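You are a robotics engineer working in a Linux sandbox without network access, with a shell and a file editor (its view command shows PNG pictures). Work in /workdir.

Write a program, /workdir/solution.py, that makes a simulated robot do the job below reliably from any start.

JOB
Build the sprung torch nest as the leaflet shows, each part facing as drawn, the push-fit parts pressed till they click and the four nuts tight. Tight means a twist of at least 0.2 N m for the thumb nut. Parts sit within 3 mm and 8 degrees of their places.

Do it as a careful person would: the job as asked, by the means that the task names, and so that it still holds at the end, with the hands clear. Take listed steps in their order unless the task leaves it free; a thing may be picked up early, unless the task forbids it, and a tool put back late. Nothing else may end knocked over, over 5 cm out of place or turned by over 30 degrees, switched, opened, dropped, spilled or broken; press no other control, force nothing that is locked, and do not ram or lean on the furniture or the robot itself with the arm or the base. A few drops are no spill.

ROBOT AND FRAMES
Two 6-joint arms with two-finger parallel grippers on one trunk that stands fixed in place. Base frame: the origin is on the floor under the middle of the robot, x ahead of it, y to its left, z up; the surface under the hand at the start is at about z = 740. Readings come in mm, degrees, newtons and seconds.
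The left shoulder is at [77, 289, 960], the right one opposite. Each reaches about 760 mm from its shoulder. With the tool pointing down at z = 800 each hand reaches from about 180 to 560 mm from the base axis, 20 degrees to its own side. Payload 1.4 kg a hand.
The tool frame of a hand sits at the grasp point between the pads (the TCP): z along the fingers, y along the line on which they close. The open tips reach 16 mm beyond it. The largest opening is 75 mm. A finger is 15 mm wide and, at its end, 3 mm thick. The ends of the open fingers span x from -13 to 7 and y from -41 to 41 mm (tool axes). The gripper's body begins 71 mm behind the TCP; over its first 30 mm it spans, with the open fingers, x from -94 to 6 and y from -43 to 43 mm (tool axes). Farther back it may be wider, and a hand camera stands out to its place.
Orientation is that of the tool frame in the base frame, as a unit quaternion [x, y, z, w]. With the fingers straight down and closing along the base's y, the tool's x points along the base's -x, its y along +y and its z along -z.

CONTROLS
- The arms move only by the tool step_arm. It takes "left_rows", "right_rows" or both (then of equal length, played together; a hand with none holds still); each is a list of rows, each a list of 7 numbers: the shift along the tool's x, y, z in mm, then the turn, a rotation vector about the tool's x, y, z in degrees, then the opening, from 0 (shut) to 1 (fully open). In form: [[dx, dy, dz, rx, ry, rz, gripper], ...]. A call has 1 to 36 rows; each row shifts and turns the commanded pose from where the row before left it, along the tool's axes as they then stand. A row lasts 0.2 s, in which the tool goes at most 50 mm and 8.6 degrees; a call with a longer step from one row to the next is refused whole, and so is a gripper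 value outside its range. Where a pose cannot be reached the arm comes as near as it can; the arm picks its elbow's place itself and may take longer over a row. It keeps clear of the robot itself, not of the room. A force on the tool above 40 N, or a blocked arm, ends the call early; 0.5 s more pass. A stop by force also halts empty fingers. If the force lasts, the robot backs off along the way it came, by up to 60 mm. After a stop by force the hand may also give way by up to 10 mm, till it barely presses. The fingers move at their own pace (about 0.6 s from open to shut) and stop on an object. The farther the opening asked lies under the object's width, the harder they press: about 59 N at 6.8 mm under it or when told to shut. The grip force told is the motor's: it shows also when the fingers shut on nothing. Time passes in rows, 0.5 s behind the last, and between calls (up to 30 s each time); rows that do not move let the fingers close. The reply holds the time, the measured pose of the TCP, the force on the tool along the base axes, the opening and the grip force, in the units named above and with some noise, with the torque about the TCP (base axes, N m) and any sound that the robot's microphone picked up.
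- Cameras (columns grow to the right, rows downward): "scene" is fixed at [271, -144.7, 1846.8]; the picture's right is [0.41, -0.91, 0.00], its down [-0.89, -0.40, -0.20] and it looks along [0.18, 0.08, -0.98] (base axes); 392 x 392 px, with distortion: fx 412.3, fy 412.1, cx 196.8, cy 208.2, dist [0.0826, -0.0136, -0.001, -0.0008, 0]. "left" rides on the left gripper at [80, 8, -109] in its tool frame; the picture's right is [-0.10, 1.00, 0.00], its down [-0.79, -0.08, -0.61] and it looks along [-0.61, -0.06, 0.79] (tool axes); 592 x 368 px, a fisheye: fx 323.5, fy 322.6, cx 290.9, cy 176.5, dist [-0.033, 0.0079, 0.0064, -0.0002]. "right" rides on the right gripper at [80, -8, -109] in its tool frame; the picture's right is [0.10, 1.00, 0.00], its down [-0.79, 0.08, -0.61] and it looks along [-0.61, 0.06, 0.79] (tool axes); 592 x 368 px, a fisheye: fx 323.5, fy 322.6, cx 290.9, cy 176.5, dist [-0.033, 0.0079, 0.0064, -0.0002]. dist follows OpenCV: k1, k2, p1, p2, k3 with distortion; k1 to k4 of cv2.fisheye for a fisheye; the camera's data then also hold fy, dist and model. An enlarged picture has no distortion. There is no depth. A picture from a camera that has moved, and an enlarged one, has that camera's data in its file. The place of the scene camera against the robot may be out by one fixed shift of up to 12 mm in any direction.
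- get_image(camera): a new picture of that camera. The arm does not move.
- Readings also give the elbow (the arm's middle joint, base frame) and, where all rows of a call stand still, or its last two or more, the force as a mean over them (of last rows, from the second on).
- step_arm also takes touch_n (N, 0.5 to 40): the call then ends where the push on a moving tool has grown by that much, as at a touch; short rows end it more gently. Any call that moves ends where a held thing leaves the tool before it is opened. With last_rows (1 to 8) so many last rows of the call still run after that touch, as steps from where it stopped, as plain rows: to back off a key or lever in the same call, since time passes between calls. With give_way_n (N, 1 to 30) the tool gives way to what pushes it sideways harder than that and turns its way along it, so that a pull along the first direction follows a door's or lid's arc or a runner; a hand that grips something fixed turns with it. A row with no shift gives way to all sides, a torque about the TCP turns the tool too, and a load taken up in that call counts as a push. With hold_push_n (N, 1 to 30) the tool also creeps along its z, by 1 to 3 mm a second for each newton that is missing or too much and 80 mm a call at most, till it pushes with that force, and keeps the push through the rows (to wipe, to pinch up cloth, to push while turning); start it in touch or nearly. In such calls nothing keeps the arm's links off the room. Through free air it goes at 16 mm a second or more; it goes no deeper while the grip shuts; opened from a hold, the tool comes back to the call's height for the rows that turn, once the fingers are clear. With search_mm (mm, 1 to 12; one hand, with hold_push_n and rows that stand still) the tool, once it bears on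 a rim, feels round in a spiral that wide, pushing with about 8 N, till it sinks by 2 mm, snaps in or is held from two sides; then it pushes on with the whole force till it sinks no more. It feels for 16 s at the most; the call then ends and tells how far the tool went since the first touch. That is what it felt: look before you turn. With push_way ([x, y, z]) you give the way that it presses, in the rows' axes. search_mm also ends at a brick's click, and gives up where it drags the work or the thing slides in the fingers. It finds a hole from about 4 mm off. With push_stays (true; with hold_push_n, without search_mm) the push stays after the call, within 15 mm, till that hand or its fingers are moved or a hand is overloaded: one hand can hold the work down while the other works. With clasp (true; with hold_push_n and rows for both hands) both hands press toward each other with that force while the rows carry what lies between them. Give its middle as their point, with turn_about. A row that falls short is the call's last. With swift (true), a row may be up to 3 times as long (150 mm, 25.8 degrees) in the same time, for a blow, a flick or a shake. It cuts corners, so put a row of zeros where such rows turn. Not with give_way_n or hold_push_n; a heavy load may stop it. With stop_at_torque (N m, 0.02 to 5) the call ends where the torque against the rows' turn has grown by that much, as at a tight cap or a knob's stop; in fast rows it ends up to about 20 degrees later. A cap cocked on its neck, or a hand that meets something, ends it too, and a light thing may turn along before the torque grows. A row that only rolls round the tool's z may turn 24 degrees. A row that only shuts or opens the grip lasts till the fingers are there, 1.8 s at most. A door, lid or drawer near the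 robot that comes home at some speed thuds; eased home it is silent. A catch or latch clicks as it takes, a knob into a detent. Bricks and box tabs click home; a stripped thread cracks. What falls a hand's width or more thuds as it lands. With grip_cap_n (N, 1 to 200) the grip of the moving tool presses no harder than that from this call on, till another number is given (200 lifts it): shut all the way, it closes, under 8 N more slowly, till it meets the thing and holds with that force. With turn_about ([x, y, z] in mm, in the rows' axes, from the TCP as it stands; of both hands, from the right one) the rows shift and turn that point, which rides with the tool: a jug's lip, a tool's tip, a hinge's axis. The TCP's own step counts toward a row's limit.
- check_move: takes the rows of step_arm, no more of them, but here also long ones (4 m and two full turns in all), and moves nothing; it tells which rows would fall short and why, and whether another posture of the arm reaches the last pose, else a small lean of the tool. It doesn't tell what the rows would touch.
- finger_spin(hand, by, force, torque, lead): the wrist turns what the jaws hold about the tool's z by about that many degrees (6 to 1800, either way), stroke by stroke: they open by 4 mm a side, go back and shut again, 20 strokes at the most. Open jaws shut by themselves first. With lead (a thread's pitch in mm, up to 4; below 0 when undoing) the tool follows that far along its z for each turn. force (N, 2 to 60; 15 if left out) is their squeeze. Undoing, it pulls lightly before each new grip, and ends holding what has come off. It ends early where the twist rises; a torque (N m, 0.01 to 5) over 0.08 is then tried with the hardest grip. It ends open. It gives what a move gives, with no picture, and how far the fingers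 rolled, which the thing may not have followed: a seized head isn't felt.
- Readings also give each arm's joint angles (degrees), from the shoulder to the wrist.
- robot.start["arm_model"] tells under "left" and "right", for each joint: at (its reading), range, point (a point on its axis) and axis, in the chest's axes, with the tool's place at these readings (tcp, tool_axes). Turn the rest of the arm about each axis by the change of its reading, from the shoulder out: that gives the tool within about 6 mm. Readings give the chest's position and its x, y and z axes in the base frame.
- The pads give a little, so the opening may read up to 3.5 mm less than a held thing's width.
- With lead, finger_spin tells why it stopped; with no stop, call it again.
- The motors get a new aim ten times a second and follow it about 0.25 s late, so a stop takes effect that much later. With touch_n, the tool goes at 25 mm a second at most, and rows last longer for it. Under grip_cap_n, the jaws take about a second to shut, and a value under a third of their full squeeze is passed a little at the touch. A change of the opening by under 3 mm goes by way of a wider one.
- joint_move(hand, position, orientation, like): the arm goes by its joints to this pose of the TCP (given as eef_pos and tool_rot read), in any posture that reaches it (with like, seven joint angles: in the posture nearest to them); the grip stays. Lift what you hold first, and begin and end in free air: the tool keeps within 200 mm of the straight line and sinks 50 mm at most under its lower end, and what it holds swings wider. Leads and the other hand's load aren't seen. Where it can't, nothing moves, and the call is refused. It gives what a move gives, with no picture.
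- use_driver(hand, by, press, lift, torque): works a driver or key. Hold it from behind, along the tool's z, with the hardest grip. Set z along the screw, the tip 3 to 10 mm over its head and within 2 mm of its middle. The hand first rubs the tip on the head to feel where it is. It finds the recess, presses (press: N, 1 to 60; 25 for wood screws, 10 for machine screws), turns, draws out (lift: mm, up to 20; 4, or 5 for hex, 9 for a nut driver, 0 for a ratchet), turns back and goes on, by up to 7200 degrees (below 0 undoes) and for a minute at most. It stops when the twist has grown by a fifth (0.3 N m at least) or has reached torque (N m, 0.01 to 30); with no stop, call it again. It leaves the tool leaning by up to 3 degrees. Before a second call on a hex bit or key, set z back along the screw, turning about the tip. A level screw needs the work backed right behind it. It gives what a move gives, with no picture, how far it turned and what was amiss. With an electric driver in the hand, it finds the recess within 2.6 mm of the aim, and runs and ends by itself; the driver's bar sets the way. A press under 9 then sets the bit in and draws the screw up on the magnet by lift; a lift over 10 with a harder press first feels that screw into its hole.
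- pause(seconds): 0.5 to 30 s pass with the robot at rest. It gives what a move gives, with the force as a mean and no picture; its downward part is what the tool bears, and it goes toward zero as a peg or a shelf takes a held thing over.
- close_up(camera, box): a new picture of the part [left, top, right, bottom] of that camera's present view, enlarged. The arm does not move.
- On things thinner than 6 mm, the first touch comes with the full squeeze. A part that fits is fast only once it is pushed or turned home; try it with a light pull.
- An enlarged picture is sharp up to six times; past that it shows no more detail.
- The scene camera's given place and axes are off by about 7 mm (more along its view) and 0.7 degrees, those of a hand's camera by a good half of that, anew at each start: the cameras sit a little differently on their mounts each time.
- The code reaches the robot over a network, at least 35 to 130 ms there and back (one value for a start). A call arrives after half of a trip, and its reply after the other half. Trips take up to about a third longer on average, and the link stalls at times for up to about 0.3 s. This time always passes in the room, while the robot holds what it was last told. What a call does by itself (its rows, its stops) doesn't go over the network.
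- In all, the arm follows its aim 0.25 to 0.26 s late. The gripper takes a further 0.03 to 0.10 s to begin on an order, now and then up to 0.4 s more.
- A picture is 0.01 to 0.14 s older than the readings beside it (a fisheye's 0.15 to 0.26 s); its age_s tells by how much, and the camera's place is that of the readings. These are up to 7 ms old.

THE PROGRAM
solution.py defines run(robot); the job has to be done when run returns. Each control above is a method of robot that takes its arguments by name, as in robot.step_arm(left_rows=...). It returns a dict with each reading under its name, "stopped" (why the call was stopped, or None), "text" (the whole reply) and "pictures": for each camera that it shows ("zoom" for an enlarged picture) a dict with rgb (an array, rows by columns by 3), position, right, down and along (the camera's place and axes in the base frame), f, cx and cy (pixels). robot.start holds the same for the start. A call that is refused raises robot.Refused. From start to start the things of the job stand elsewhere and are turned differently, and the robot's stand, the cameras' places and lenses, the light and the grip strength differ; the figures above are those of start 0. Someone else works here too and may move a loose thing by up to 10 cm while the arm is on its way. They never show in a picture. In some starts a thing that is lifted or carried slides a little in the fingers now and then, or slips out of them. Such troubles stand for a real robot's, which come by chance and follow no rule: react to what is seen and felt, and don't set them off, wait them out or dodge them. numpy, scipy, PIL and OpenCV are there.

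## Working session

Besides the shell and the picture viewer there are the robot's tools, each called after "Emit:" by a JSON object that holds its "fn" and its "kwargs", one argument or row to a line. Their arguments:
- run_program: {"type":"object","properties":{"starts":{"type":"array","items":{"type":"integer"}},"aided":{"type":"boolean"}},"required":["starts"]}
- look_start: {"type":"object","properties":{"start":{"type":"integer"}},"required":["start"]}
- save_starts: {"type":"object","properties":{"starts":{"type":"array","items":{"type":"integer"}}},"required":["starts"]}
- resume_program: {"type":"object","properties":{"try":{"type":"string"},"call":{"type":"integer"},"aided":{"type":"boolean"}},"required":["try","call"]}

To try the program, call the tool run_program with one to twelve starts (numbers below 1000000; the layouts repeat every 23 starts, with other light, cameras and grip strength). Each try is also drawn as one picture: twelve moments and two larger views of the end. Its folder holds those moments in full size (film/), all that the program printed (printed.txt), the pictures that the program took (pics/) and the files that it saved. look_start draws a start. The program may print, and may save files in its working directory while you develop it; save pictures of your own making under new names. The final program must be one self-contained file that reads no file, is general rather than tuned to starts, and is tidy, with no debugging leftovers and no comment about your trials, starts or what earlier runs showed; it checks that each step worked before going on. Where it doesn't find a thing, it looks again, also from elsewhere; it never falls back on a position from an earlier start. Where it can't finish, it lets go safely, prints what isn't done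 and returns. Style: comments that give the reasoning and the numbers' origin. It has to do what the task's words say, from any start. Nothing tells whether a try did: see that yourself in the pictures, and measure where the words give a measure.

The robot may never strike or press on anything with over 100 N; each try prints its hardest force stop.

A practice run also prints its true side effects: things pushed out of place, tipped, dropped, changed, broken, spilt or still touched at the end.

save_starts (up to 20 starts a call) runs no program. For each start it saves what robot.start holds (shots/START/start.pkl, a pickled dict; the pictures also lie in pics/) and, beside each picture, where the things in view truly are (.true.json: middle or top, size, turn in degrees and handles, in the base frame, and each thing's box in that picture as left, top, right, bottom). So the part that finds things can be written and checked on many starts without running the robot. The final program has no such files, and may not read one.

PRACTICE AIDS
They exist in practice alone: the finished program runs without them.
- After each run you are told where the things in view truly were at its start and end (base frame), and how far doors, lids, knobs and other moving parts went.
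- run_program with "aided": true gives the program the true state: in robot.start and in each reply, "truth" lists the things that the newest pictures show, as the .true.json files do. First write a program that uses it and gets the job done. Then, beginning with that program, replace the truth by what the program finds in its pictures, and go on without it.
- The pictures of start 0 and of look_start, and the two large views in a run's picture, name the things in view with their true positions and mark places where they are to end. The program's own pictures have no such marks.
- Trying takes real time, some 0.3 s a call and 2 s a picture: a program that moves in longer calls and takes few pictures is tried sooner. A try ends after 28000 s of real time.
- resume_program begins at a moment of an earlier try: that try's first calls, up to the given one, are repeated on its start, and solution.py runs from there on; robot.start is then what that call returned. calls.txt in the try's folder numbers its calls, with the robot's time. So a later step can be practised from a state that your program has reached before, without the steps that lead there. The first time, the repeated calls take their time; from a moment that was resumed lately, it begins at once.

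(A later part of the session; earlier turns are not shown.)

View /workdir/v/a.png

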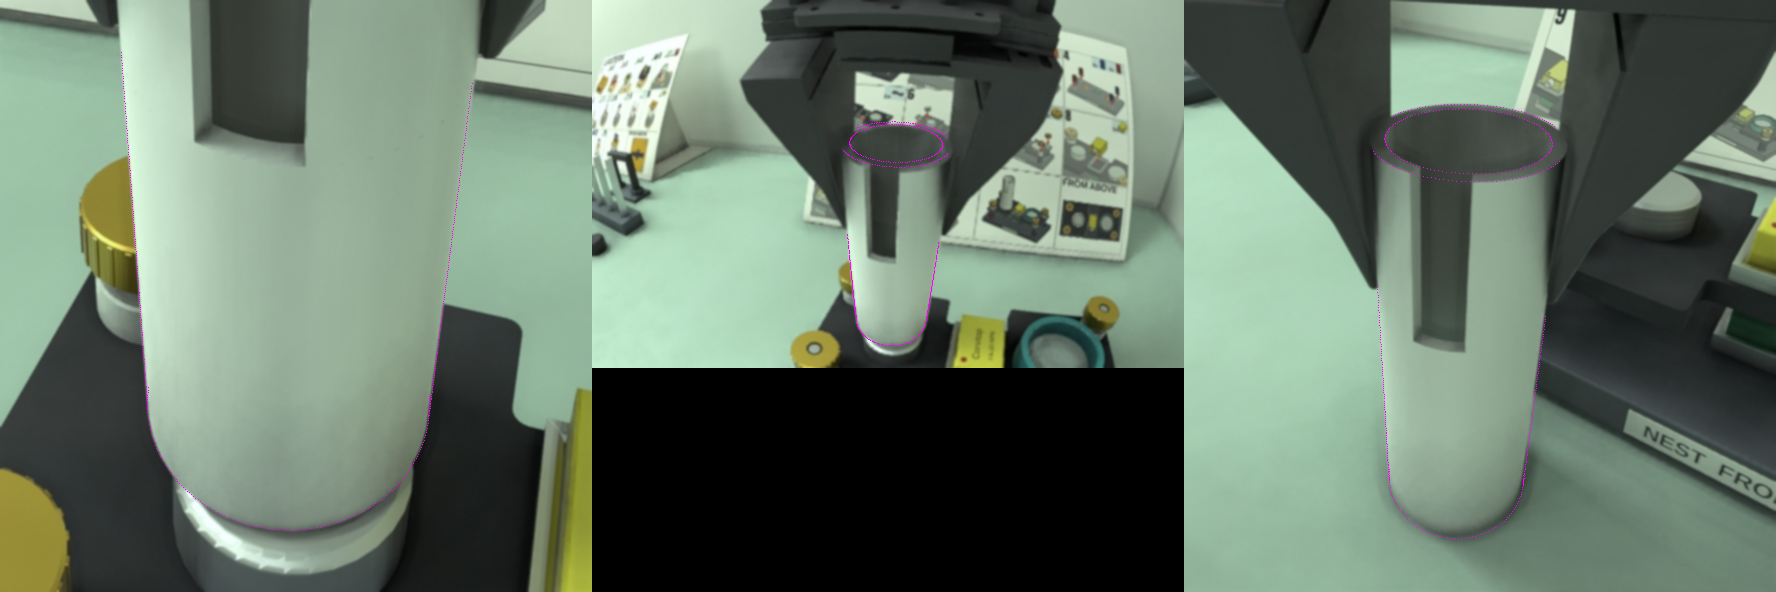

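```bash
cd /workdir; wc -l src/*.py dev/*.py; cat src/10_geom.py src/20_shape.py src/25_parts.py
```

```text
    79 src/10_geom.py
   155 src/20_shape.py
   135 src/25_parts.py
   176 src/30_view.py
   159 src/40_kin.py
   206 src/50_arm.py
   338 src/60_world.py
   482 src/70_see.py
   388 src/80_work.py
    14 src/90_run.py
    12 dev/build.py
    33 dev/cal1.py
    13 dev/cal2.py
    31 dev/cal3.py
    23 dev/cal4.py
    30 dev/core.py
    21 dev/data.py
    79 dev/dim1.py
    14 dev/dim2.py
    15 dev/dim3.py
    12 dev/dim4.py
    16 dev/dim5.py
    25 dev/dim6.py
    29 dev/dims.py
    27 dev/dry.py
    44 dev/e.py
   203 dev/e1.py
   202 dev/e2.py
    29 dev/early.py
    11 dev/early2.py
    26 dev/early3.py
    26 dev/early4.py
    20 dev/early5.py
     6 dev/ed.py
    21 dev/elb.py
    30 dev/fing.py
    39 dev/fitnut.py
    21 dev/fitpl.py
    15 dev/fitpl2.py
    11 dev/full.py
    40 dev/harness.py
    11 dev/j1.py
     5 dev/j2.py
    31 dev/lg.py
   107 dev/lib0.py
    14 dev/mem.py
    16 dev/mont.py
    12 dev/nb.py
     9 dev/nb2.py
    13 dev/neg.py
     7 dev/pl.py
    16 dev/plot.py
    10 dev/s1.py
    12 dev/s2.py
    27 dev/s3.py
    24 dev/s4.py
     7 dev/s5.py
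    46 dev/see1.py
    34 dev/see2.py
    31 dev/see3.py
    34 dev/see4.py
    30 dev/see5.py
    10 dev/stub1.py
    10 dev/stub6.py
    36 dev/surv.py
    12 dev/t1.py
     7 dev/t10.py
    15 dev/t11.py
    18 dev/t12.py
     8 dev/t13.py
    23 dev/t14.py
    20 dev/t15.py
    21 dev/t16.py
    12 dev/t17.py
     6 dev/t18.py
    30 dev/t19.py
     9 dev/t2.py
    18 dev/t20.py
    21 dev/t21.py
    10 dev/t22.py
     6 dev/t23.py
    20 dev/t3.py
    22 dev/t4.py
     9 dev/t5.py
    18 dev/t6.py
    14 dev/t7.py
     5 dev/t8.py
    44 dev/t9.py
    11 dev/tx.py
    27 dev/why.py
  4214 total
import copy
import itertools
import math

import cv2
import numpy as np
from scipy.spatial import ConvexHull
from scipy.spatial.transform import Rotation

cv2.setNumThreads(1)

TABLE = 740.0                       # height of the bench, from the task
UP = np.array([0.0, 0.0, 1.0])


# ---------------------------------------------------------------- poses (4 x 4, mm)

def turn(v):
    """Rotation matrix of a rotation vector in radians."""
    return cv2.Rodrigues(np.asarray(v, float))[0]


def unturn(R):
    """Rotation vector in radians of a rotation matrix."""
    return Rotation.from_matrix(R[:3, :3]).as_rotvec()


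def pose(p=(0, 0, 0), R=None, yaw=0.0):
    T = np.eye(4)
    T[:3, :3] = turn(UP * math.radians(yaw)) if R is None else R
    T[:3, 3] = p
    return T


def inv(T):
    return pose(-T[:3, :3].T @ T[:3, 3], T[:3, :3].T)


def apply(T, P):
    return np.asarray(P, float) @ T[:3, :3].T + T[:3, 3]


def nudge(x):
    """Pose of six numbers: a shift, then a rotation vector."""
    return pose(x[:3], turn(x[3:]))


def six(T):
    return np.r_[T[:3, 3], unturn(T)]


def shifted(T, d):
    return pose(T[:3, 3] + d, T[:3, :3])


def yaw_of(T):
    return math.degrees(math.atan2(T[1, 0], T[0, 0]))


def lean_of(T):
    return math.degrees(math.acos(np.clip(T[2, 2], -1, 1)))


def wrap(a, period=360.0):
    return (a + period / 2) % period - period / 2


def unit(v):
    return v / np.maximum(np.linalg.norm(v, axis=-1, keepdims=True), 1e-9)


def norm(v):
    return float(np.linalg.norm(v))


def attitude(heading, tilt):
    """Tool axes with the closing line level: the camera looks toward heading, and the
    fingers swing from straight down by tilt toward that heading (degrees)."""
    return turn(UP * math.radians(heading)) @ turn([0, -math.radians(tilt), 0]) @ np.diag([-1.0, 1, -1])
# ---------------------------------------------------------------- shapes

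class Shape:
    """A rigid thing as convex solids, which hide and obstruct, and the edges that a picture shows.
    An edge's tone says whether its inner side is brighter (1), darker (-1) or either (0)."""
    STEP = 0.4                      # mm between edge points, one pixel of a hand camera at the fingers

    def __init__(self):
        self.solids, self.skins, self.sides = [], [], []    # planes and surface points of each solid; flanks
        self.edges = np.zeros((0, 11))          # point, direction, inward, tone, weight
        self.prisms = []                        # x, y, half length, half width, rounding, top

    def hull(self, points):
        points = np.array(points, float)
        self.solids.append(np.unique(np.round(ConvexHull(points).equations, 5), axis=0))
        if len(points) <= 8:                    # a fisheye bends long edges, so corners alone won't do
            points = np.vstack([np.linspace(a, b, 7) for a, b in itertools.combinations(points, 2)])
        self.skins.append(points)
        return self

    def block(self, x0, x1, y0, y1, z0, z1):
        self.prisms.append(((x0 + x1) / 2, (y0 + y1) / 2, (x1 - x0) / 2, (y1 - y0) / 2, 0, z1))
        return self.hull(list(itertools.product((x0, x1), (y0, y1), (z0, z1))))

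    def drum(self, r, z0, z1, x=0.0, y=0.0, weight=1.0):
        a = np.arange(16) * math.pi / 8
        if weight:
            self.sides.append((x, y, r, z0, z1, weight))
        self.prisms.append((x, y, 0, 0, r, z1))
        return self.hull([(x + r * c, y + r * s, z) for c, s in zip(np.cos(a), np.sin(a)) for z in (z0, z1)])

    def sleeve(self, inner, outer, top, weight=1.0):
        """A hollow drum, made of twelve staves."""
        for a in np.arange(12) * math.pi / 6:
            self.hull([(r * math.cos(b), r * math.sin(b), z) for r in (inner + 0.8, outer)
                       for b in (a - 0.01, a + 0.54) for z in (0, top)])
        self.sides.append((0, 0, outer, 0, top, weight))
        self.prisms.append((0, 0, 0, 0, outer, top))
        return self

    def _add(self, P, D, N, tone, weight):
        rest = np.tile([tone, weight], (len(P), 1))
        self.edges = np.vstack([self.edges, np.c_[P, np.broadcast_to(D, P.shape), np.broadcast_to(N, P.shape), rest]])
        return self

    def line(self, a, b, inward=(0, 0, 0), tone=0, weight=1.0, trim=1.0):
        a, b = np.array(a, float), np.array(b, float)
        s = np.arange(trim, norm(b - a) - trim, self.STEP)[:, None]
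        return self._add(a + s * unit(b - a), unit(b - a), inward, tone, weight)

    def loop(self, xy, z, tone=0, weight=1.0, trim=1.0, inward=None):
        """A level outline through corners given anticlockwise."""
        for a, b in zip(xy, xy[1:] + xy[:1]):
            self.line((*a, z), (*b, z), inward or unit(np.array([a[1] - b[1], b[0] - a[0], 0.0])), tone, weight, trim)
        return self

    def circle(self, r, z, x=0.0, y=0.0, tone=0, weight=1.0):
        a = np.linspace(0, 2 * math.pi, int(2 * math.pi * r / self.STEP), endpoint=False)
        out = np.c_[np.cos(a), np.sin(a), 0 * a]
        return self._add([x, y, z] + r * out, np.cross(UP, out), -out, tone, weight)

    def roller(self, r, x, z, y0, y1, weight=1.0):
        """A drum that lies along y, with the rims of both its ends."""
        a = np.linspace(0, 2 * math.pi, 64, endpoint=False)
        out = np.c_[np.cos(a), 0 * a, np.sin(a)]
        for y in (y0, y1):
            self._add([x, y, z] + r * out, np.cross([0, 1, 0], out), -out, 0, weight)
        self.prisms.append((x, (y0 + y1) / 2, r, (y1 - y0) / 2, 0, z + r))
        return self.hull(np.vstack([[x, y, z] + r * out[::4] for y in (y0, y1)]))

    def casing(self, hx, hy, top):
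        """A box with all its edges; highlights blur those of its top."""
        self.block(-hx, hx, -hy, hy, 0, top).loop(rect(hx, hy), top, trim=1.5, weight=0.6)
        for x, y in rect(hx, hy):
            self.line((x, y, 0), (x, y, top), trim=1.5)
        return self.loop(rect(hx, hy), 0, trim=1.5)

    def join(self, other, at):
        """Adds another shape, shifted to the point at."""
        self.solids += [np.c_[planes[:, :3], planes[:, 3] - planes[:, :3] @ at] for planes in other.solids]
        self.skins += [skin + at for skin in other.skins]
        self.sides += [np.add(side, (at[0], at[1], 0, at[2], at[2], 0)) for side in other.sides]
        self.prisms += [np.add(prism, (at[0], at[1], 0, 0, 0, at[2])) for prism in other.prisms]
        self.edges = np.vstack([self.edges, other.edges + np.r_[at, np.zeros(8)]])
        return self

    def outline(self, eye):
        """All edges as seen from eye: the fixed ones and the flanks of the drums."""
        rows = [self.edges]
        for x, y, r, z0, z1, weight in self.sides:
            d = math.hypot(eye[0] - x, eye[1] - y)
            if d > 1.2 * r:
                z = np.arange(z0 + 0.8, z1 - 0.8, self.STEP)
                for side in (-1, 1):
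                    a = math.atan2(eye[1] - y, eye[0] - x) + side * math.acos(r / d)
                    c, s = math.cos(a), math.sin(a)
                    flank = np.tile([x + r * c, y + r * s, 0, 0, 0, 1, -c, -s, 0, 0, weight], (len(z), 1))
                    flank[:, 2] = z
                    rows.append(flank)
        return np.vstack(rows)

    def hides(self, eye, P, grow=-0.25):
        """Which points lie behind this shape, made larger by grow, as seen from eye."""
        out = np.zeros(len(P), bool)
        for planes in self.solids:
            start = planes[:, :3] @ eye + planes[:, 3] - grow
            rate = (P - eye) @ planes[:, :3].T
            t = -start / np.where(np.abs(rate) < 1e-9, 1e-9, rate)
            enter = np.where(rate < 0, t, 0).max(1)
            leave = np.where(rate >= 0, t, 1).min(1)
            out |= enter < np.minimum(leave, 1)
        return out


def rect(hx, hy, x=0.0, y=0.0):
    return [(x - hx, y - hy), (x + hx, y - hy), (x + hx, y + hy), (x - hx, y + hy)]


def gripper_shape(width):
    """The hand in the tool frame, as the hand cameras show it. A finger has a straight edge at
    x = 7 and a sloping back, and thickens from 2.5 mm at its tip to 24 mm at its root."""
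    g = Shape()
    for s in (-1, 1):
        def at(x, thick, z):
            return x, s * (width / 2 + thick), z

        def level(z, back, thick):
            return [at(x, t, z) for x in (7, back) for t in (0, thick)]
        g.hull(level(16, -6.5, 2.5) + level(-12, -29.5, 7.3))
        g.hull(level(-12, -29.5, 7.3) + level(-48, -60, 22.2) + level(-64, -92, 24))
        g.line(at(7, 2.5, 15), at(7, 7.3, -12), (0, -s, 0), -1).line(at(7, 7.3, -12), at(7, 22.2, -48), (0, -s, 0), -1)
        g.line(at(-7, 0, 15), at(-48.6, 1.9, -35), (1, 0, 0), -1)
        g.line(at(7, 0.5, 16), at(-6, 0, 16), (0, 0, -1), -1, 3, trim=0.5)
        g.line(at(7, 1.2, -5), at(7, 4.2, -55), weight=0.3)
    half = max(46, width / 2 + 24)
    return g.block(-94, 7, -half, half, -100, -58)


def hand_points(width, side):
    """Points on the hand's outside in the tool frame, to keep it off things."""
    P = []
    for z in np.r_[16:-12:-4, -12:-65:-6.5]:
        back = np.interp(z, (-64, -48, -12, 16), (-92, -60, -29.5, -6.5))
        thick = np.interp(z, (-64, -48, -12, 16), (24, 22.2, 7.3, 2.5))
        P += [(x, s * (width / 2 + t), z) for x in np.linspace(7, back, 3 + int(-back / 12)) for s in (-1, 1)
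              for t in np.linspace(0, thick, 2 + int(thick / 10))]
    across = np.linspace(-43, 43, 13)                       # the body, as the task gives it
    P += [(x, y, -71) for x in np.linspace(-94, 6, 9) for y in across]
    P += [(x, y, z) for x in (-94, 6) for y in across for z in (-81, -91, -101)]
    P += [(50 * math.cos(a) - 44, 50 * math.sin(a), z) for a in np.arange(12) * math.pi / 6 for z in range(-120, -290, -32)]
    # The camera is a box of 20 by 20 by 24 mm behind its lens, on a thin strut.
    y = 8 if side == "left" else -8
    P += [(80 + 0.79 * up + 0.61 * back, y + aside, 0.61 * up - 0.79 * back - 109) for up in (-10, 0, 10) for aside in (-11, 0, 11) for back in (0, 12, 24)]
    P += [(x, y + aside, -113) for x in range(6, 80, 8) for aside in (-6, 6)]
    return np.array(P, np.float32)
# ---------------------------------------------------------------- the kit

# Sizes in mm, measured on enlarged pictures of the parts. A part's frame lies in the middle of its
# underside, with the nest's axes: x to the right as seen from the front label, y to the back.
DECK, POST_TOP, PIN_TOP, POCKET_TOP = 17.7, 78.0, 29.7, 24.65
POSTS, PINS = rect(86, 34), [(-52, 0), (52, 0)]
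SPRING_LENGTH, PLATE_THICKNESS, TUBE_TOP = 30.0, 8.0, 112.0
PLATE_WEIGHT = 4.3                  # N: 160 cubic cm of aluminium; the other parts weigh too little to matter


def socket(s, hx, hy, floor, top):
    """Adds a bright oblong wall that stands on a dark floor."""
    s.block(-hx, hx, -hy, hy, floor, top).loop(rect(hx, hy), top, weight=1.5)
    for x, y in rect(hx, hy):
        s.line((x, y, floor), (x, y, top))
    return s.loop(rect(hx, hy), floor, tone=1, inward=(0, 0, 1))


def base_shape():
    outline = rect(109.7, 51.7)             # 220 by 104 with rounded edges, on feet
    s = Shape().block(-109.7, 109.7, -51.7, 51.7, 1.7, DECK - 0.4).loop(outline, DECK - 0.4, trim=3)
    s.loop(outline, 1.7, tone=-1, inward=(0, 0, 1), trim=3, weight=0.5)
    for x, y in outline:
        s.line((x, y, 1.7), (x, y, DECK), trim=2, weight=0.5)
    for x, y in POSTS:                      # the thread begins at 59.5
        s.drum(4, DECK, 60, x, y).drum(3.85, 60, POST_TOP - 2.5, x, y, weight=0.5).circle(2.96, POST_TOP, x, y, weight=3)
        s.circle(4, DECK, x, y).circle(3.9, 59.5, x, y, weight=2)
    for x, y in PINS:
        s.drum(3, DECK, PIN_TOP - 1.2, x, y).circle(2.2, PIN_TOP, x, y).circle(3, DECK, x, y)
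    return socket(s, 17.27, 10.32, DECK, POCKET_TOP)


def plate_shape():
    t = PLATE_THICKNESS
    s = Shape().block(-100, -22, -48, 48, 0, t).block(22, 100, -48, 48, 0, t).block(-22, 22, -26, 26, 0, t)
    half = [(-100, -48), (-22, -48), (-22, -26), (22, -26), (22, -48), (100, -48)]
    rim = half + [(-x, -y) for x, y in half]
    s.loop(rim, t, trim=3, weight=0.7).loop(rim, 0, trim=3, weight=0.5)
    for x, y in POSTS:
        s.circle(6.3, t, x, y, weight=0.5)
    for x, r, top in ((-52, 16.64, 21), (52, 22.45, 15.05)):
        s.drum(r, t, top - 1.6, x).circle(r - 0.8, top, x, tone=1).circle(r, t, x, tone=1)
    return socket(s, 16.8, 23.35, t, 13.95)


def switch_shape():
    s = Shape().casing(14, 7, 18).roller(3.12, 11, 26, -3, 3, weight=2)
    return s.block(-14, 9, -2.5, 2.5, 21.5, 22.6).loop(rect(11.5, 2.5, -2.5), 22.6)


def sensor_shape():
    return Shape().casing(13.5, 20.3, 16.8).roller(4.8, 0, 11.5, -28.7, -20.3).circle(1.87, 17.6, -8.95, -15.2, weight=2)


def buffer_shape():
    return Shape().drum(9, 0.6, 23.8).circle(8, 25, weight=0.7).circle(9, 1).circle(3.2, 25, weight=2)


def spring_shape():
    s = Shape().drum(9.5, 0, SPRING_LENGTH, weight=0.3).circle(9.5, 0.3)
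    return s.circle(9.45, SPRING_LENGTH).circle(4.8, SPRING_LENGTH, weight=2)


def bush_shape():
    s = Shape().drum(11, 8, 15.2).drum(5.95, 1.2, 8, weight=0.5)
    return s.circle(10.5, 16).circle(11, 8).circle(4.22, 15.55).circle(4.8, 0, weight=0.5)


def nut_shape():
    s = Shape().drum(13.2, 6, 14.3).drum(8, 0.3, 5.4)
    return s.circle(12.46, 15).circle(12.9, 5.4).circle(8, 0).circle(4.36, 15, weight=2)


def ring_shape():
    return Shape().sleeve(22.6, 28, 18).circle(28, 18).circle(28, 0).circle(24.47, 18).circle(22.8, 1.4, weight=0.5)


def tube_shape():
    return Shape().sleeve(17.6, 20.9, TUBE_TOP, weight=0.5).circle(20.9, TUBE_TOP).circle(20.9, 0).circle(17.6, TUBE_TOP)


# The first eleven tilts suit any carry. The others go with a grasp high up on the part, which only
# fetches it from far out or from behind the nest, where a degree decides whether the camera clears.
TILTS = np.array([-10, 0, 10, 18, 25, 30, 35, 40, 45, 50, 53, 35, 38, 41, 44, 47, 50, 52, 54, 56, 60, 70, 80])
FETCH = np.arange(len(TILTS))[:, None] > 10
HEADINGS = np.arange(0, 360, 10)
PINCH = np.array([2.0, 0, 13])          # this point of the tool lies on a held part's axis


def grasp(low, heading, tilt):
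    """The tool's pose in a part's frame, with the lowest corner of a fingertip at the height low."""
    R = attitude(heading, tilt)
    drop = -((np.array([[7, 0, 16], [-6.5, 0, 16]]) - PINCH) @ R.T)[:, 2].min()
    return pose(UP * (low + drop) - R @ PINCH, R)


class Kind:
    """A sort of part.
    hue: its colour's direction from the bench's in degrees (see likeness), None for white.
    spots, level: where the leaflet puts it, in the base's frame.
    depth: how far above that level it first meets its post or socket.
    width: between the pads; one number for a round part, else two, for a grasp across its x and its y.
    lows: how far the fingertips stay above its underside, to clear the socket's rim, and when fetching.
    faced: whether the leaflet says which way it faces."""

    def __init__(self, name, shape, hue, spots, level, depth, width, lows, faced=False, clicks=False):
        self.name, self.shape, self.hue, self.depth = name, shape, hue, depth
        self.faced, self.clicks = faced, clicks
        self.seats = [pose((x, y, level)) for x, y in spots]
        self.round = np.isscalar(width)
        self.widths = np.array([width if self.round else np.nan if h % 90 else width[int(h % 180 == 0)] for h in HEADINGS], float)
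        self.unsure = np.zeros(len(HEADINGS))       # a cost for the headings of grasps that hold less well
        self.grasps = np.array([[grasp(lows[int(fetch)], h, t) for h in HEADINGS] for t, fetch in zip(TILTS, FETCH[:, 0])])
        skin = np.vstack(shape.skins)
        self.radius, self.height = np.hypot(skin[:, 0], skin[:, 1]).max(), skin[:, 2].max()


MIDDLE, RESTING = [(0, 0)], DECK + SPRING_LENGTH
UPPER_DECK = RESTING + PLATE_THICKNESS
BASE = base_shape()
SWITCH = Kind("limit switch", switch_shape(), -155, MIDDLE, DECK, POCKET_TOP - DECK, (28, 14), (11, 12.5), faced=True, clicks=True)
BUFFER = Kind("stop buffer", buffer_shape(), -50, PINS, DECK, PIN_TOP - DECK, 18, (8, 17), clicks=True)
RED = Kind("red spring", spring_shape(), 0, [p for p in POSTS if p[0] < 0], DECK, POST_TOP - DECK, 19, (10, 22))
BLUE = Kind("blue spring", spring_shape(), 115, [p for p in POSTS if p[0] > 0], DECK, POST_TOP - DECK, 19, (10, 22))
PLATE = Kind("plate", plate_shape(), None, MIDDLE, RESTING, POST_TOP - RESTING, (33.4, 47), (8.3, 8.3), faced=True)
BUSH = Kind("guide bush", bush_shape(), None, POSTS, RESTING, POST_TOP - RESTING, 22, (9.3, 10.5))
NUT = Kind("thumb nut", nut_shape(), -73, POSTS, POST_TOP - 6, 6, 26, (6, 9.5))       # as it sits before the thread takes it
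SENSOR = Kind("sensor", sensor_shape(), -83, MIDDLE, UPPER_DECK, 6, (27, 49), (10.5, 12), faced=True, clicks=True)
SENSOR.grasps[:, HEADINGS % 180 == 0, 1, 3] -= 4.2         # lengthwise, one pad bears on the connector's end
SENSOR.unsure = PLATE.unsure = 3 * (HEADINGS % 180 == 0)
RING = Kind("ring", ring_shape(), 174, [(52, 0)], UPPER_DECK, 7, 56, (8, 12), clicks=True)
# Held at half height, the tube's foot shows in the picture.
TUBE = Kind("tube", tube_shape(), None, [(-52, 0)], UPPER_DECK, 13, 42, (52, 80), faced=True, clicks=True)
LEAFLET = [SWITCH, BUFFER, RED, BLUE, PLATE, BUSH, NUT, SENSOR, RING, TUBE]      # the order of its steps
NUT_HOME, PITCH = RESTING + 16, 1.25         # the nut ends on its bush; M8 thread
```

```bash
cd /workdir; cat src/30_view.py src/40_kin.py
```

```text
# ---------------------------------------------------------------- pictures and pose fitting

class View:
    """One picture with its lens. Points are in the camera's frame: x right, y down, z along."""
    BARE = 323.5                    # focal length of a hand camera's own picture, from the task

    def __init__(self, pic):
        self.focal = np.array([pic["f"], pic.get("fy", pic["f"])])
        self.centre = np.array([pic["cx"], pic["cy"]])
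        self.model, self.dist = pic.get("model"), pic.get("dist")
        self.given = pose(pic["position"], Rotation.from_matrix(np.c_[pic["right"], pic["down"], pic["along"]]).as_matrix())
        self.rgb = cv2.GaussianBlur(pic["rgb"].astype(np.float32), (0, 0), 0.7)
        self.size = np.array(self.rgb.shape[1::-1])
        # Brightness and two colour differences. Colour counts for more, as shadows leave it alone.
        mix = np.array([[0.3, 0.5, 0.2], [1.2, -1.2, 0], [0, -1.2, 1.2]], np.float32)
        self.tint = cv2.transform(self.rgb, mix)

    def pixel(self, Y):
        if self.model == "fisheye":
            r = np.maximum(np.hypot(Y[..., 0], Y[..., 1]), 1e-9)
            a = np.arctan2(r, Y[..., 2])
            xy = Y[..., :2] * (a * np.polyval([*self.dist[::-1], 1], a * a) / r)[..., None]
        else:
            xy = Y[..., :2] / np.maximum(Y[..., 2:], 1e-3)
            if self.dist is not None:
                k1, k2, p1, p2, k3 = self.dist
                x, y, r2 = xy[..., 0], xy[..., 1], (xy ** 2).sum(-1)
                s = np.polyval([k3, k2, k1, 1], np.minimum(r2, 2))
                xy = np.stack([x * s + 2 * p1 * x * y + p2 * (r2 + 2 * x * x),
                               y * s + p1 * (r2 + 2 * y * y) + 2 * p2 * x * y], -1)
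        return xy * self.focal + self.centre

    def ray(self, u):
        """Unit rays of pixels: the lens law undone by iteration."""
        want = (np.asarray(u, float) - self.centre) / self.focal
        xy = want.copy()
        for _ in range(8):
            if self.model == "fisheye":
                a = np.linalg.norm(xy, axis=-1, keepdims=True)
                Y = np.concatenate([xy * np.sinc(a / math.pi), np.cos(a)], -1)
            else:
                Y = np.concatenate([xy, np.ones_like(xy[..., :1])], -1)
            xy = xy + want - (self.pixel(Y) - self.centre) / self.focal
        return unit(Y)

    def inside(self, u, margin=2):
        return ((u >= margin) & (u <= self.size - 1 - margin)).all(-1)

    @staticmethod
    def sample(image, u):
        flat = u.reshape(-1, 2).astype(np.float32)
        rows = np.vstack([flat, np.zeros((-len(flat) % 512, 2), np.float32)]).reshape(-1, 512, 2)
        out = cv2.remap(image, rows, None, cv2.INTER_LINEAR, borderMode=cv2.BORDER_REPLICATE)
        return out.reshape(-1, *image.shape[2:])[:len(flat)].reshape(*u.shape[:-1], *image.shape[2:])

    def silhouette(self, shape, T, grow=0):
        """The pixels that a shape at pose T covers, made wider by grow pixels."""
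        mask = np.zeros(self.rgb.shape[:2], np.uint8)
        for skin in shape.skins:
            Y = apply(T, skin)
            Y = Y[unit(Y)[:, 2] > 0.05]
            if len(Y) > 2:
                cv2.fillConvexPoly(mask, cv2.convexHull(np.round(self.pixel(Y)).astype(np.int32)), 1)
        return cv2.dilate(mask, np.ones((2 * grow + 1,) * 2, np.uint8)) > 0

    def trace(self, shape, T, cover=(), most=500):
        """The visible edge points of a shape at pose T: points, pixels, inward normals, tones, weights.
        cover lists the (shape, pose) of things that may stand in front; they get 1.5 mm of margin."""
        eye = inv(T)[:3, 3]
        E = shape.outline(eye)
        Y = apply(T, E[:, :3])
        keep = (Y[:, 2] > 20) & self.inside(self.pixel(Y), 3)
        E = E[keep][::max(1, keep.sum() // (2 * most))]
        E = E[~shape.hides(eye, E[:, :3])]
        for other, To in cover:
            E = E[~other.hides(inv(To)[:3, 3], apply(inv(To) @ T, E[:, :3]), 1.5)]
        u = self.pixel(apply(T, E[:, :3]))
        along = self.pixel(apply(T, E[:, :3] + 0.1 * E[:, 3:6])) - u
        n = unit(along)[:, ::-1] * [1, -1]
        n *= np.where(((self.pixel(apply(T, E[:, :3] + 0.1 * E[:, 6:9])) - u) * n).sum(1) < 0, -1, 1)[:, None]
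        # An edge seen end on crowds its points together: they count by the length that shows.
        length = np.linalg.norm(along, axis=1)
        weight = E[:, 10] * np.minimum(1, length / max(np.median(length), 1e-9)) if len(E) else length
        return E[:, :3], u, n, E[:, 9], weight

    def contrast(self, u, n, tone, steps):
        """Strength of an edge at each of these steps along each normal, in grey levels a pixel."""
        at = u[:, None] + steps[:, None] * n[:, None]
        slope = (self.sample(self.tint, at + 0.75 * n[:, None]) - self.sample(self.tint, at - 0.75 * n[:, None])) / 1.5
        return np.linalg.norm(slope, axis=-1) * (slope[..., 0] * tone[:, None] >= 0)


class Fit:
    """A fitted pose in the camera's frame, the share of the edges that were found where it puts
    them, and the information matrix of a nudge in the shape's own frame."""

    def __init__(self, T, share=0.0, info=None):
        self.T, self.share, self.info = T, share, np.zeros((6, 6)) if info is None else info


def refine(views, shape, T, slack, cover=(), reach=4.0, prior=None):
    """Moves a shape till its edges lie on those of the pictures, all from one camera place.
    slack: expected error of the prior pose, three mm and three degrees in the shape's frame.
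    reach: how far from the edges T may be, in pixels of the bare camera."""
    prior = T if prior is None else prior
    hold = np.diag(1 / np.r_[slack[:3], np.radians(slack[3:])] ** 2)
    fit = Fit(T)
    for far in [reach * k for k in (1, 0.7, 0.45, 0.3, 0.2) if reach * k > 1] + [1.0, 0.7, 0.7]:
        rows = []
        for view in views:
            P, u, n, tone, weight = view.trace(shape, T, cover)
            if len(P) < 8:
                continue
            zoom = view.focal[0] / View.BARE
            span = max(2.0, far * zoom)
            steps = np.arange(-span - 0.5, span + 0.6, 0.5)
            g = view.contrast(u, n, tone, steps)
            # The strongest peak wins, with a leaning to near ones; a parabola gives its exact place.
            peak = (g[:, 1:-1] >= g[:, :-2]) & (g[:, 1:-1] > g[:, 2:])
            vote = np.sqrt(g[:, 1:-1]) * peak * np.exp(-0.7 * (steps[1:-1] / span) ** 2)
            k, i = vote.argmax(1) + 1, np.arange(len(g))
            lo, mid, hi = g[i, k - 1], g[i, k], g[i, k + 1]
            s = steps[k] + 0.25 * (lo - hi) / np.minimum(lo - 2 * mid + hi, -1e-6)
            seen = np.clip((mid - 1.5) / 4, 0, 1) * (vote.max(1) > 0)      # grain reaches about 1.5
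            Y = apply(T, P)
            pull = np.stack([((view.pixel(Y + 0.01 * T[:3, a]) - u) * n).sum(1) / 0.01 for a in range(3)], 1)
            # Points of one picture err together, so a whole picture counts as some 40 of them.
            sigma = 0.25 + 0.09 * zoom
            rows.append((np.c_[pull, np.cross(P, pull)] / sigma, s * (seen > 0) / sigma, seen, weight,
                         weight * min(1, 40 / weight.sum()), np.full(len(s), max(1.2, 0.3 * span / sigma))))
        if not rows:
            return Fit(T)
        A, r, seen, weight, count, scale = (np.concatenate(c) for c in zip(*rows))
        off, x = six(inv(prior) @ T), np.zeros(6)
        for _ in range(4):
            w = count * seen / (1 + ((r - A @ x) / scale) ** 2) ** 2
            info = A.T @ (A * w[:, None])
            x = np.linalg.solve(info + hold, A.T @ (w * r) - hold @ off)
        T = T @ nudge(x)
        fit = Fit(T, float((weight * np.minimum(1, 2 * seen) * (np.abs(r - A @ x) < 2.2)).sum() / weight.sum()), info)
    return fit


def slide(view, shape, T, span, cover=(), best=1, scored=False, steps=28):
    """Finds a shape up to span pixels from where T puts it: its outline is slid over the picture.
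    Gives the best few poses, each T swung about the camera."""
    _, u, n, tone, weight = view.trace(shape, T, cover, 5 * steps)
    if len(u) < 8:
        return [(T, 0.0) if scored else T]
    step = max(1.0, span / steps)
    soft = cv2.GaussianBlur(view.tint, (0, 0), 0.6 * step)
    grid = np.arange(-span, span + 0.1, step)
    d = np.stack(np.meshgrid(grid, grid), -1)
    at = u + d[:, :, None]
    slope = view.sample(soft, at + step * n) - view.sample(soft, at - step * n)
    g = np.linalg.norm(slope, axis=-1) * (slope[..., 0] * tone >= 0)
    score = ((g / (g + 15)) * view.inside(at) * weight).sum(-1).astype(np.float32)
    tops = np.argwhere(score >= cv2.dilate(score, np.ones((5, 5))))
    tops = sorted(tops, key=lambda k: -score[tuple(k)])[:best]
    mid = view.ray(u.mean(0))
    poses = [pose(R=turn(np.cross(mid, view.ray(u.mean(0) + d[tuple(k)])))) @ T for k in tops]
    return [(S, score[tuple(k)] / weight.sum()) for S, k in zip(poses, tops)] if scored else poses


def find_near(view, shape, T, slack, cover):
    """The best fit of a large thing within some millimetres of T. Long parallel edges let a fit
    stick to the wrong ones, so it starts from more and more places till the match is good."""
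    fits = []
    for step, good in ((0, 0.6), (3.5, 0.42), (8, 0)):
        starts = [T @ pose((x, y, 0)) for x, y in rect(step, step)] if step else [T]
        starts += slide(view, shape, T, 14 + 3 * step, cover)
        fits += [refine([view], shape, S, slack, cover, 10, T) for S in starts]
        fit = max(fits, key=lambda f: f.share - 0.004 * norm((f.T - T)[:3, 3]))
        if fit.share > good:
            break
    return fit
# ---------------------------------------------------------------- arm geometry

def spin(axis, a):
    """Rotation matrices about one coordinate axis for an array of angles."""
    i, j = (axis + 1) % 3, (axis + 2) % 3
    R = np.zeros(np.shape(a) + (3, 3))
    R[..., axis, axis] = 1
    R[..., i, i] = R[..., j, j] = np.cos(a)
    R[..., j, i] = np.sin(a)
    R[..., i, j] = -R[..., j, i]
    return R


class Links:
    """An arm in closed form, with its lengths taken from the robot's own arm model. The joints are
    swivel, shoulder, elbow (0 when straight), wrist pitch, wrist yaw and roll, in radians."""
    # The stated ranges (the bent forearm moves two of them by 14 degrees) less 4 degrees for friction.
    # The swivel stays over the bench; the elbow is neither straight nor folded against the trunk.
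    LOW = np.radians([-75, -60, 10, -70, -84, -114])
    HIGH = np.radians([75, 110, 135, 98, 84, 114])

    def __init__(self, model, chest):
        P = np.array(model["point"])[[0, 1, 3, 4, 5, 6]] + chest
        A = unit(np.array(model["axis"])[[0, 1, 3, 4, 5, 6]])
        self.foot = np.r_[P[0, :2], P[1, 2]]
        wrist = P[5] + A[5] * ((P[4] - P[5]) @ A[5])        # where the last two axes cross

        def across(v):
            return norm(v - A[1] * (v @ A[1]))
        self.lengths = np.array([across(P[1] - self.foot), across(P[2] - P[1]), across(P[3] - P[2]), across(wrist - P[3])])
        self.tcp = np.array(model["tool_axes"]) @ (np.array(model["tcp"]) + chest - wrist)

    def chain(self, q):
        """The tool's pose and its Jacobian (mm and radians a radian, base axes)."""
        swivel = spin(2, q[0])
        slopes = np.r_[math.pi / 2, np.cumsum(q[1:4])]
        P = self.foot + np.cumsum(self.lengths[:, None] * np.c_[np.sin(slopes), np.zeros(4), np.cos(slopes)], 0) @ swivel.T
        pitched = swivel @ spin(1, slopes[3])
        R = pitched @ spin(0, q[4]) @ spin(2, q[5])
        p = P[3] + R @ self.tcp
        axes = np.array([UP, *[swivel[:, 1]] * 3, pitched[:, 0], R[:, 2]])
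        return pose(p, R), np.vstack([np.cross(axes, p - np.array([self.foot, *P, P[3]])).T, axes.T])

    def solve(self, T):
        """Joints for an array of poses; out of reach, the elbow comes out negative."""
        W = T[..., :3, 3] - T[..., :3, :3] @ self.tcp - self.foot
        swivel = np.arctan2(W[..., 1], W[..., 0])
        Q = spin(2, -swivel) @ T[..., :3, :3]
        slope = np.arctan2(Q[..., 0, 2], Q[..., 2, 2]) % (2 * math.pi)
        l0, l1, l2, l3 = self.lengths
        r, z = np.hypot(W[..., 0], W[..., 1]) - l0 - l3 * np.sin(slope), W[..., 2] - l3 * np.cos(slope)
        bend = (r * r + z * z - l1 * l1 - l2 * l2) / (2 * l1 * l2)
        elbow = np.arccos(np.clip(bend, -1, 1))
        shoulder = np.arctan2(r, z) - np.arctan2(l2 * np.sin(elbow), l1 + l2 * np.cos(elbow))
        return np.stack([swivel, shoulder, np.where(bend > 1, 1 - bend, elbow), slope - shoulder - elbow,
                         -np.arcsin(np.clip(Q[..., 1, 2], -1, 1)), np.arctan2(Q[..., 1, 0], Q[..., 1, 1])], -1)

    @classmethod
    def room(cls, q):
        """Degrees left to the nearest joint limit."""
        return np.degrees(np.minimum(q - cls.LOW, cls.HIGH - q).min(-1))


class Belief:
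    """A Kalman filter for where the hands truly are. Each arm has 24 unknowns: joint offsets, sag
    of the three pitch joints, a shift of the whole arm, the camera's seat, and a remainder that
    holds only near the present posture. The last three unknowns are the nest base's place."""
    OFFSET, SAG, SHIFT, SEAT, REST = slice(0, 6), slice(6, 9), slice(9, 12), slice(12, 18), slice(18, 24)
    SPREAD = np.r_[np.radians([0.5, 0.7, 0.7, 3, 2, 2, 0.5, 0.5, 0.5]), [12] * 3,
                   [5] * 3, np.radians([0.3] * 3), [1.0] * 3, np.radians([0.2] * 3)]
    LOOSE = np.array([60.0, 60.0, 0.3])        # how little is known of a base that is newly found

    def __init__(self):
        self.x = np.zeros(51)
        self.P = np.diag(np.r_[self.SPREAD, self.SPREAD, self.LOOSE] ** 2)

    def base(self, x=None):
        x = self.x if x is None else x
        return pose((x[48], x[49], TABLE), yaw=math.degrees(x[50]))

    def put_base(self, B, spread):
        self.x[48:] = B[0, 3], B[1, 3], math.radians(yaw_of(B))
        self.P[48:], self.P[:, 48:] = 0, 0
        self.P[48:, 48:] = np.diag(np.square(spread))

    def loosen(self, mm, degrees):
        """The base may have been pushed by about so much."""
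        self.P[48:, 48:] += np.diag([mm, mm, math.radians(degrees)]) ** 2

    def fade(self, arm, angle):
        """The remainder is forgotten as the joints travel; 0.6 rad is about a hand's width of travel.
        Even the least move stirs the play in the gears."""
        i = np.arange(18, 24) + arm.first
        keep = 0.85 * math.exp(-angle / 0.6)
        self.x[i] *= keep
        self.P[i] *= keep
        self.P[:, i] *= keep
        self.P[i, i] += (1 - keep ** 2) * self.SPREAD[self.REST] ** 2

    def learn(self, predict, fit, gate=40.0):
        """Takes in a fit whose pose predict(x) should give. False if it is too unlikely."""
        x = self.x.copy()
        noise = np.linalg.inv(fit.info + np.eye(6) * 1e-4) + np.diag([0.1] * 3 + [5e-4] * 3) ** 2
        for _ in range(3):
            r = six(inv(fit.T) @ predict(x))
            H = np.stack([(six(inv(fit.T) @ predict(x + 1e-5 * e)) - r) / 1e-5 for e in np.eye(51)], 1)
            miss = -r - H @ (self.x - x)
            S = H @ self.P @ H.T + noise
            K = np.linalg.solve(S, H @ self.P).T
            x = self.x + K @ miss
            if np.abs(r[:3]).max() < 3:
                break
        self.surprise = float(miss @ np.linalg.solve(S, miss))
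        if self.surprise > gate:
            return False
        self.x, self.P = x, self.P - K @ S @ K.T
        return True


class Limb:
    """An arm's geometry with the errors that the belief holds for it."""

    def __init__(self, side, start, belief):
        self.side, self.belief, self.first = side, belief, 0 if side == "left" else 24
        self.links = Links(start["arm_model"][side], np.array(start["chest position"]))
        self.seat = inv(self.read_pose(start)) @ View(start["pictures"][side]).given
        self.q = self.links.solve(self.read_pose(start))

    def read_pose(self, reply):
        return pose(reply[self.side + "_eef_pos"], Rotation.from_quat(reply[self.side + "_tool_rot"]).as_matrix())

    def errors(self, x=None):
        return (self.belief.x if x is None else x)[self.first:self.first + 24]

    @staticmethod
    def slant(q, e):
        """Joint errors at q: the offsets, and sag by how level the link behind each joint lies."""
        d = np.broadcast_to(e[Belief.OFFSET], q.shape).copy()
        d[..., 1:4] += e[Belief.SAG] * np.sin(np.cumsum(q[..., 1:4], -1))
        return d

    def tool(self, q=None, x=None):
        """The tool's true pose at these joint readings."""
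        q, e = self.q if q is None else q, self.errors(x)
        return shifted(self.links.chain(q + self.slant(q, e))[0], e[Belief.SHIFT]) @ nudge(e[Belief.REST])

    def mount(self, x=None):
        return self.seat @ nudge(self.errors(x)[Belief.SEAT])

    def camera(self, x=None):
        return self.tool(x=x) @ self.mount(x)

    def joints(self, T):
        """The joint readings that put the tool truly at T (an array of poses)."""
        e = self.errors()
        T = T @ inv(nudge(e[Belief.REST]))
        T[..., :3, 3] -= e[Belief.SHIFT]
        q = self.links.solve(T)
        return q - self.slant(q - self.slant(q, e), e)
```

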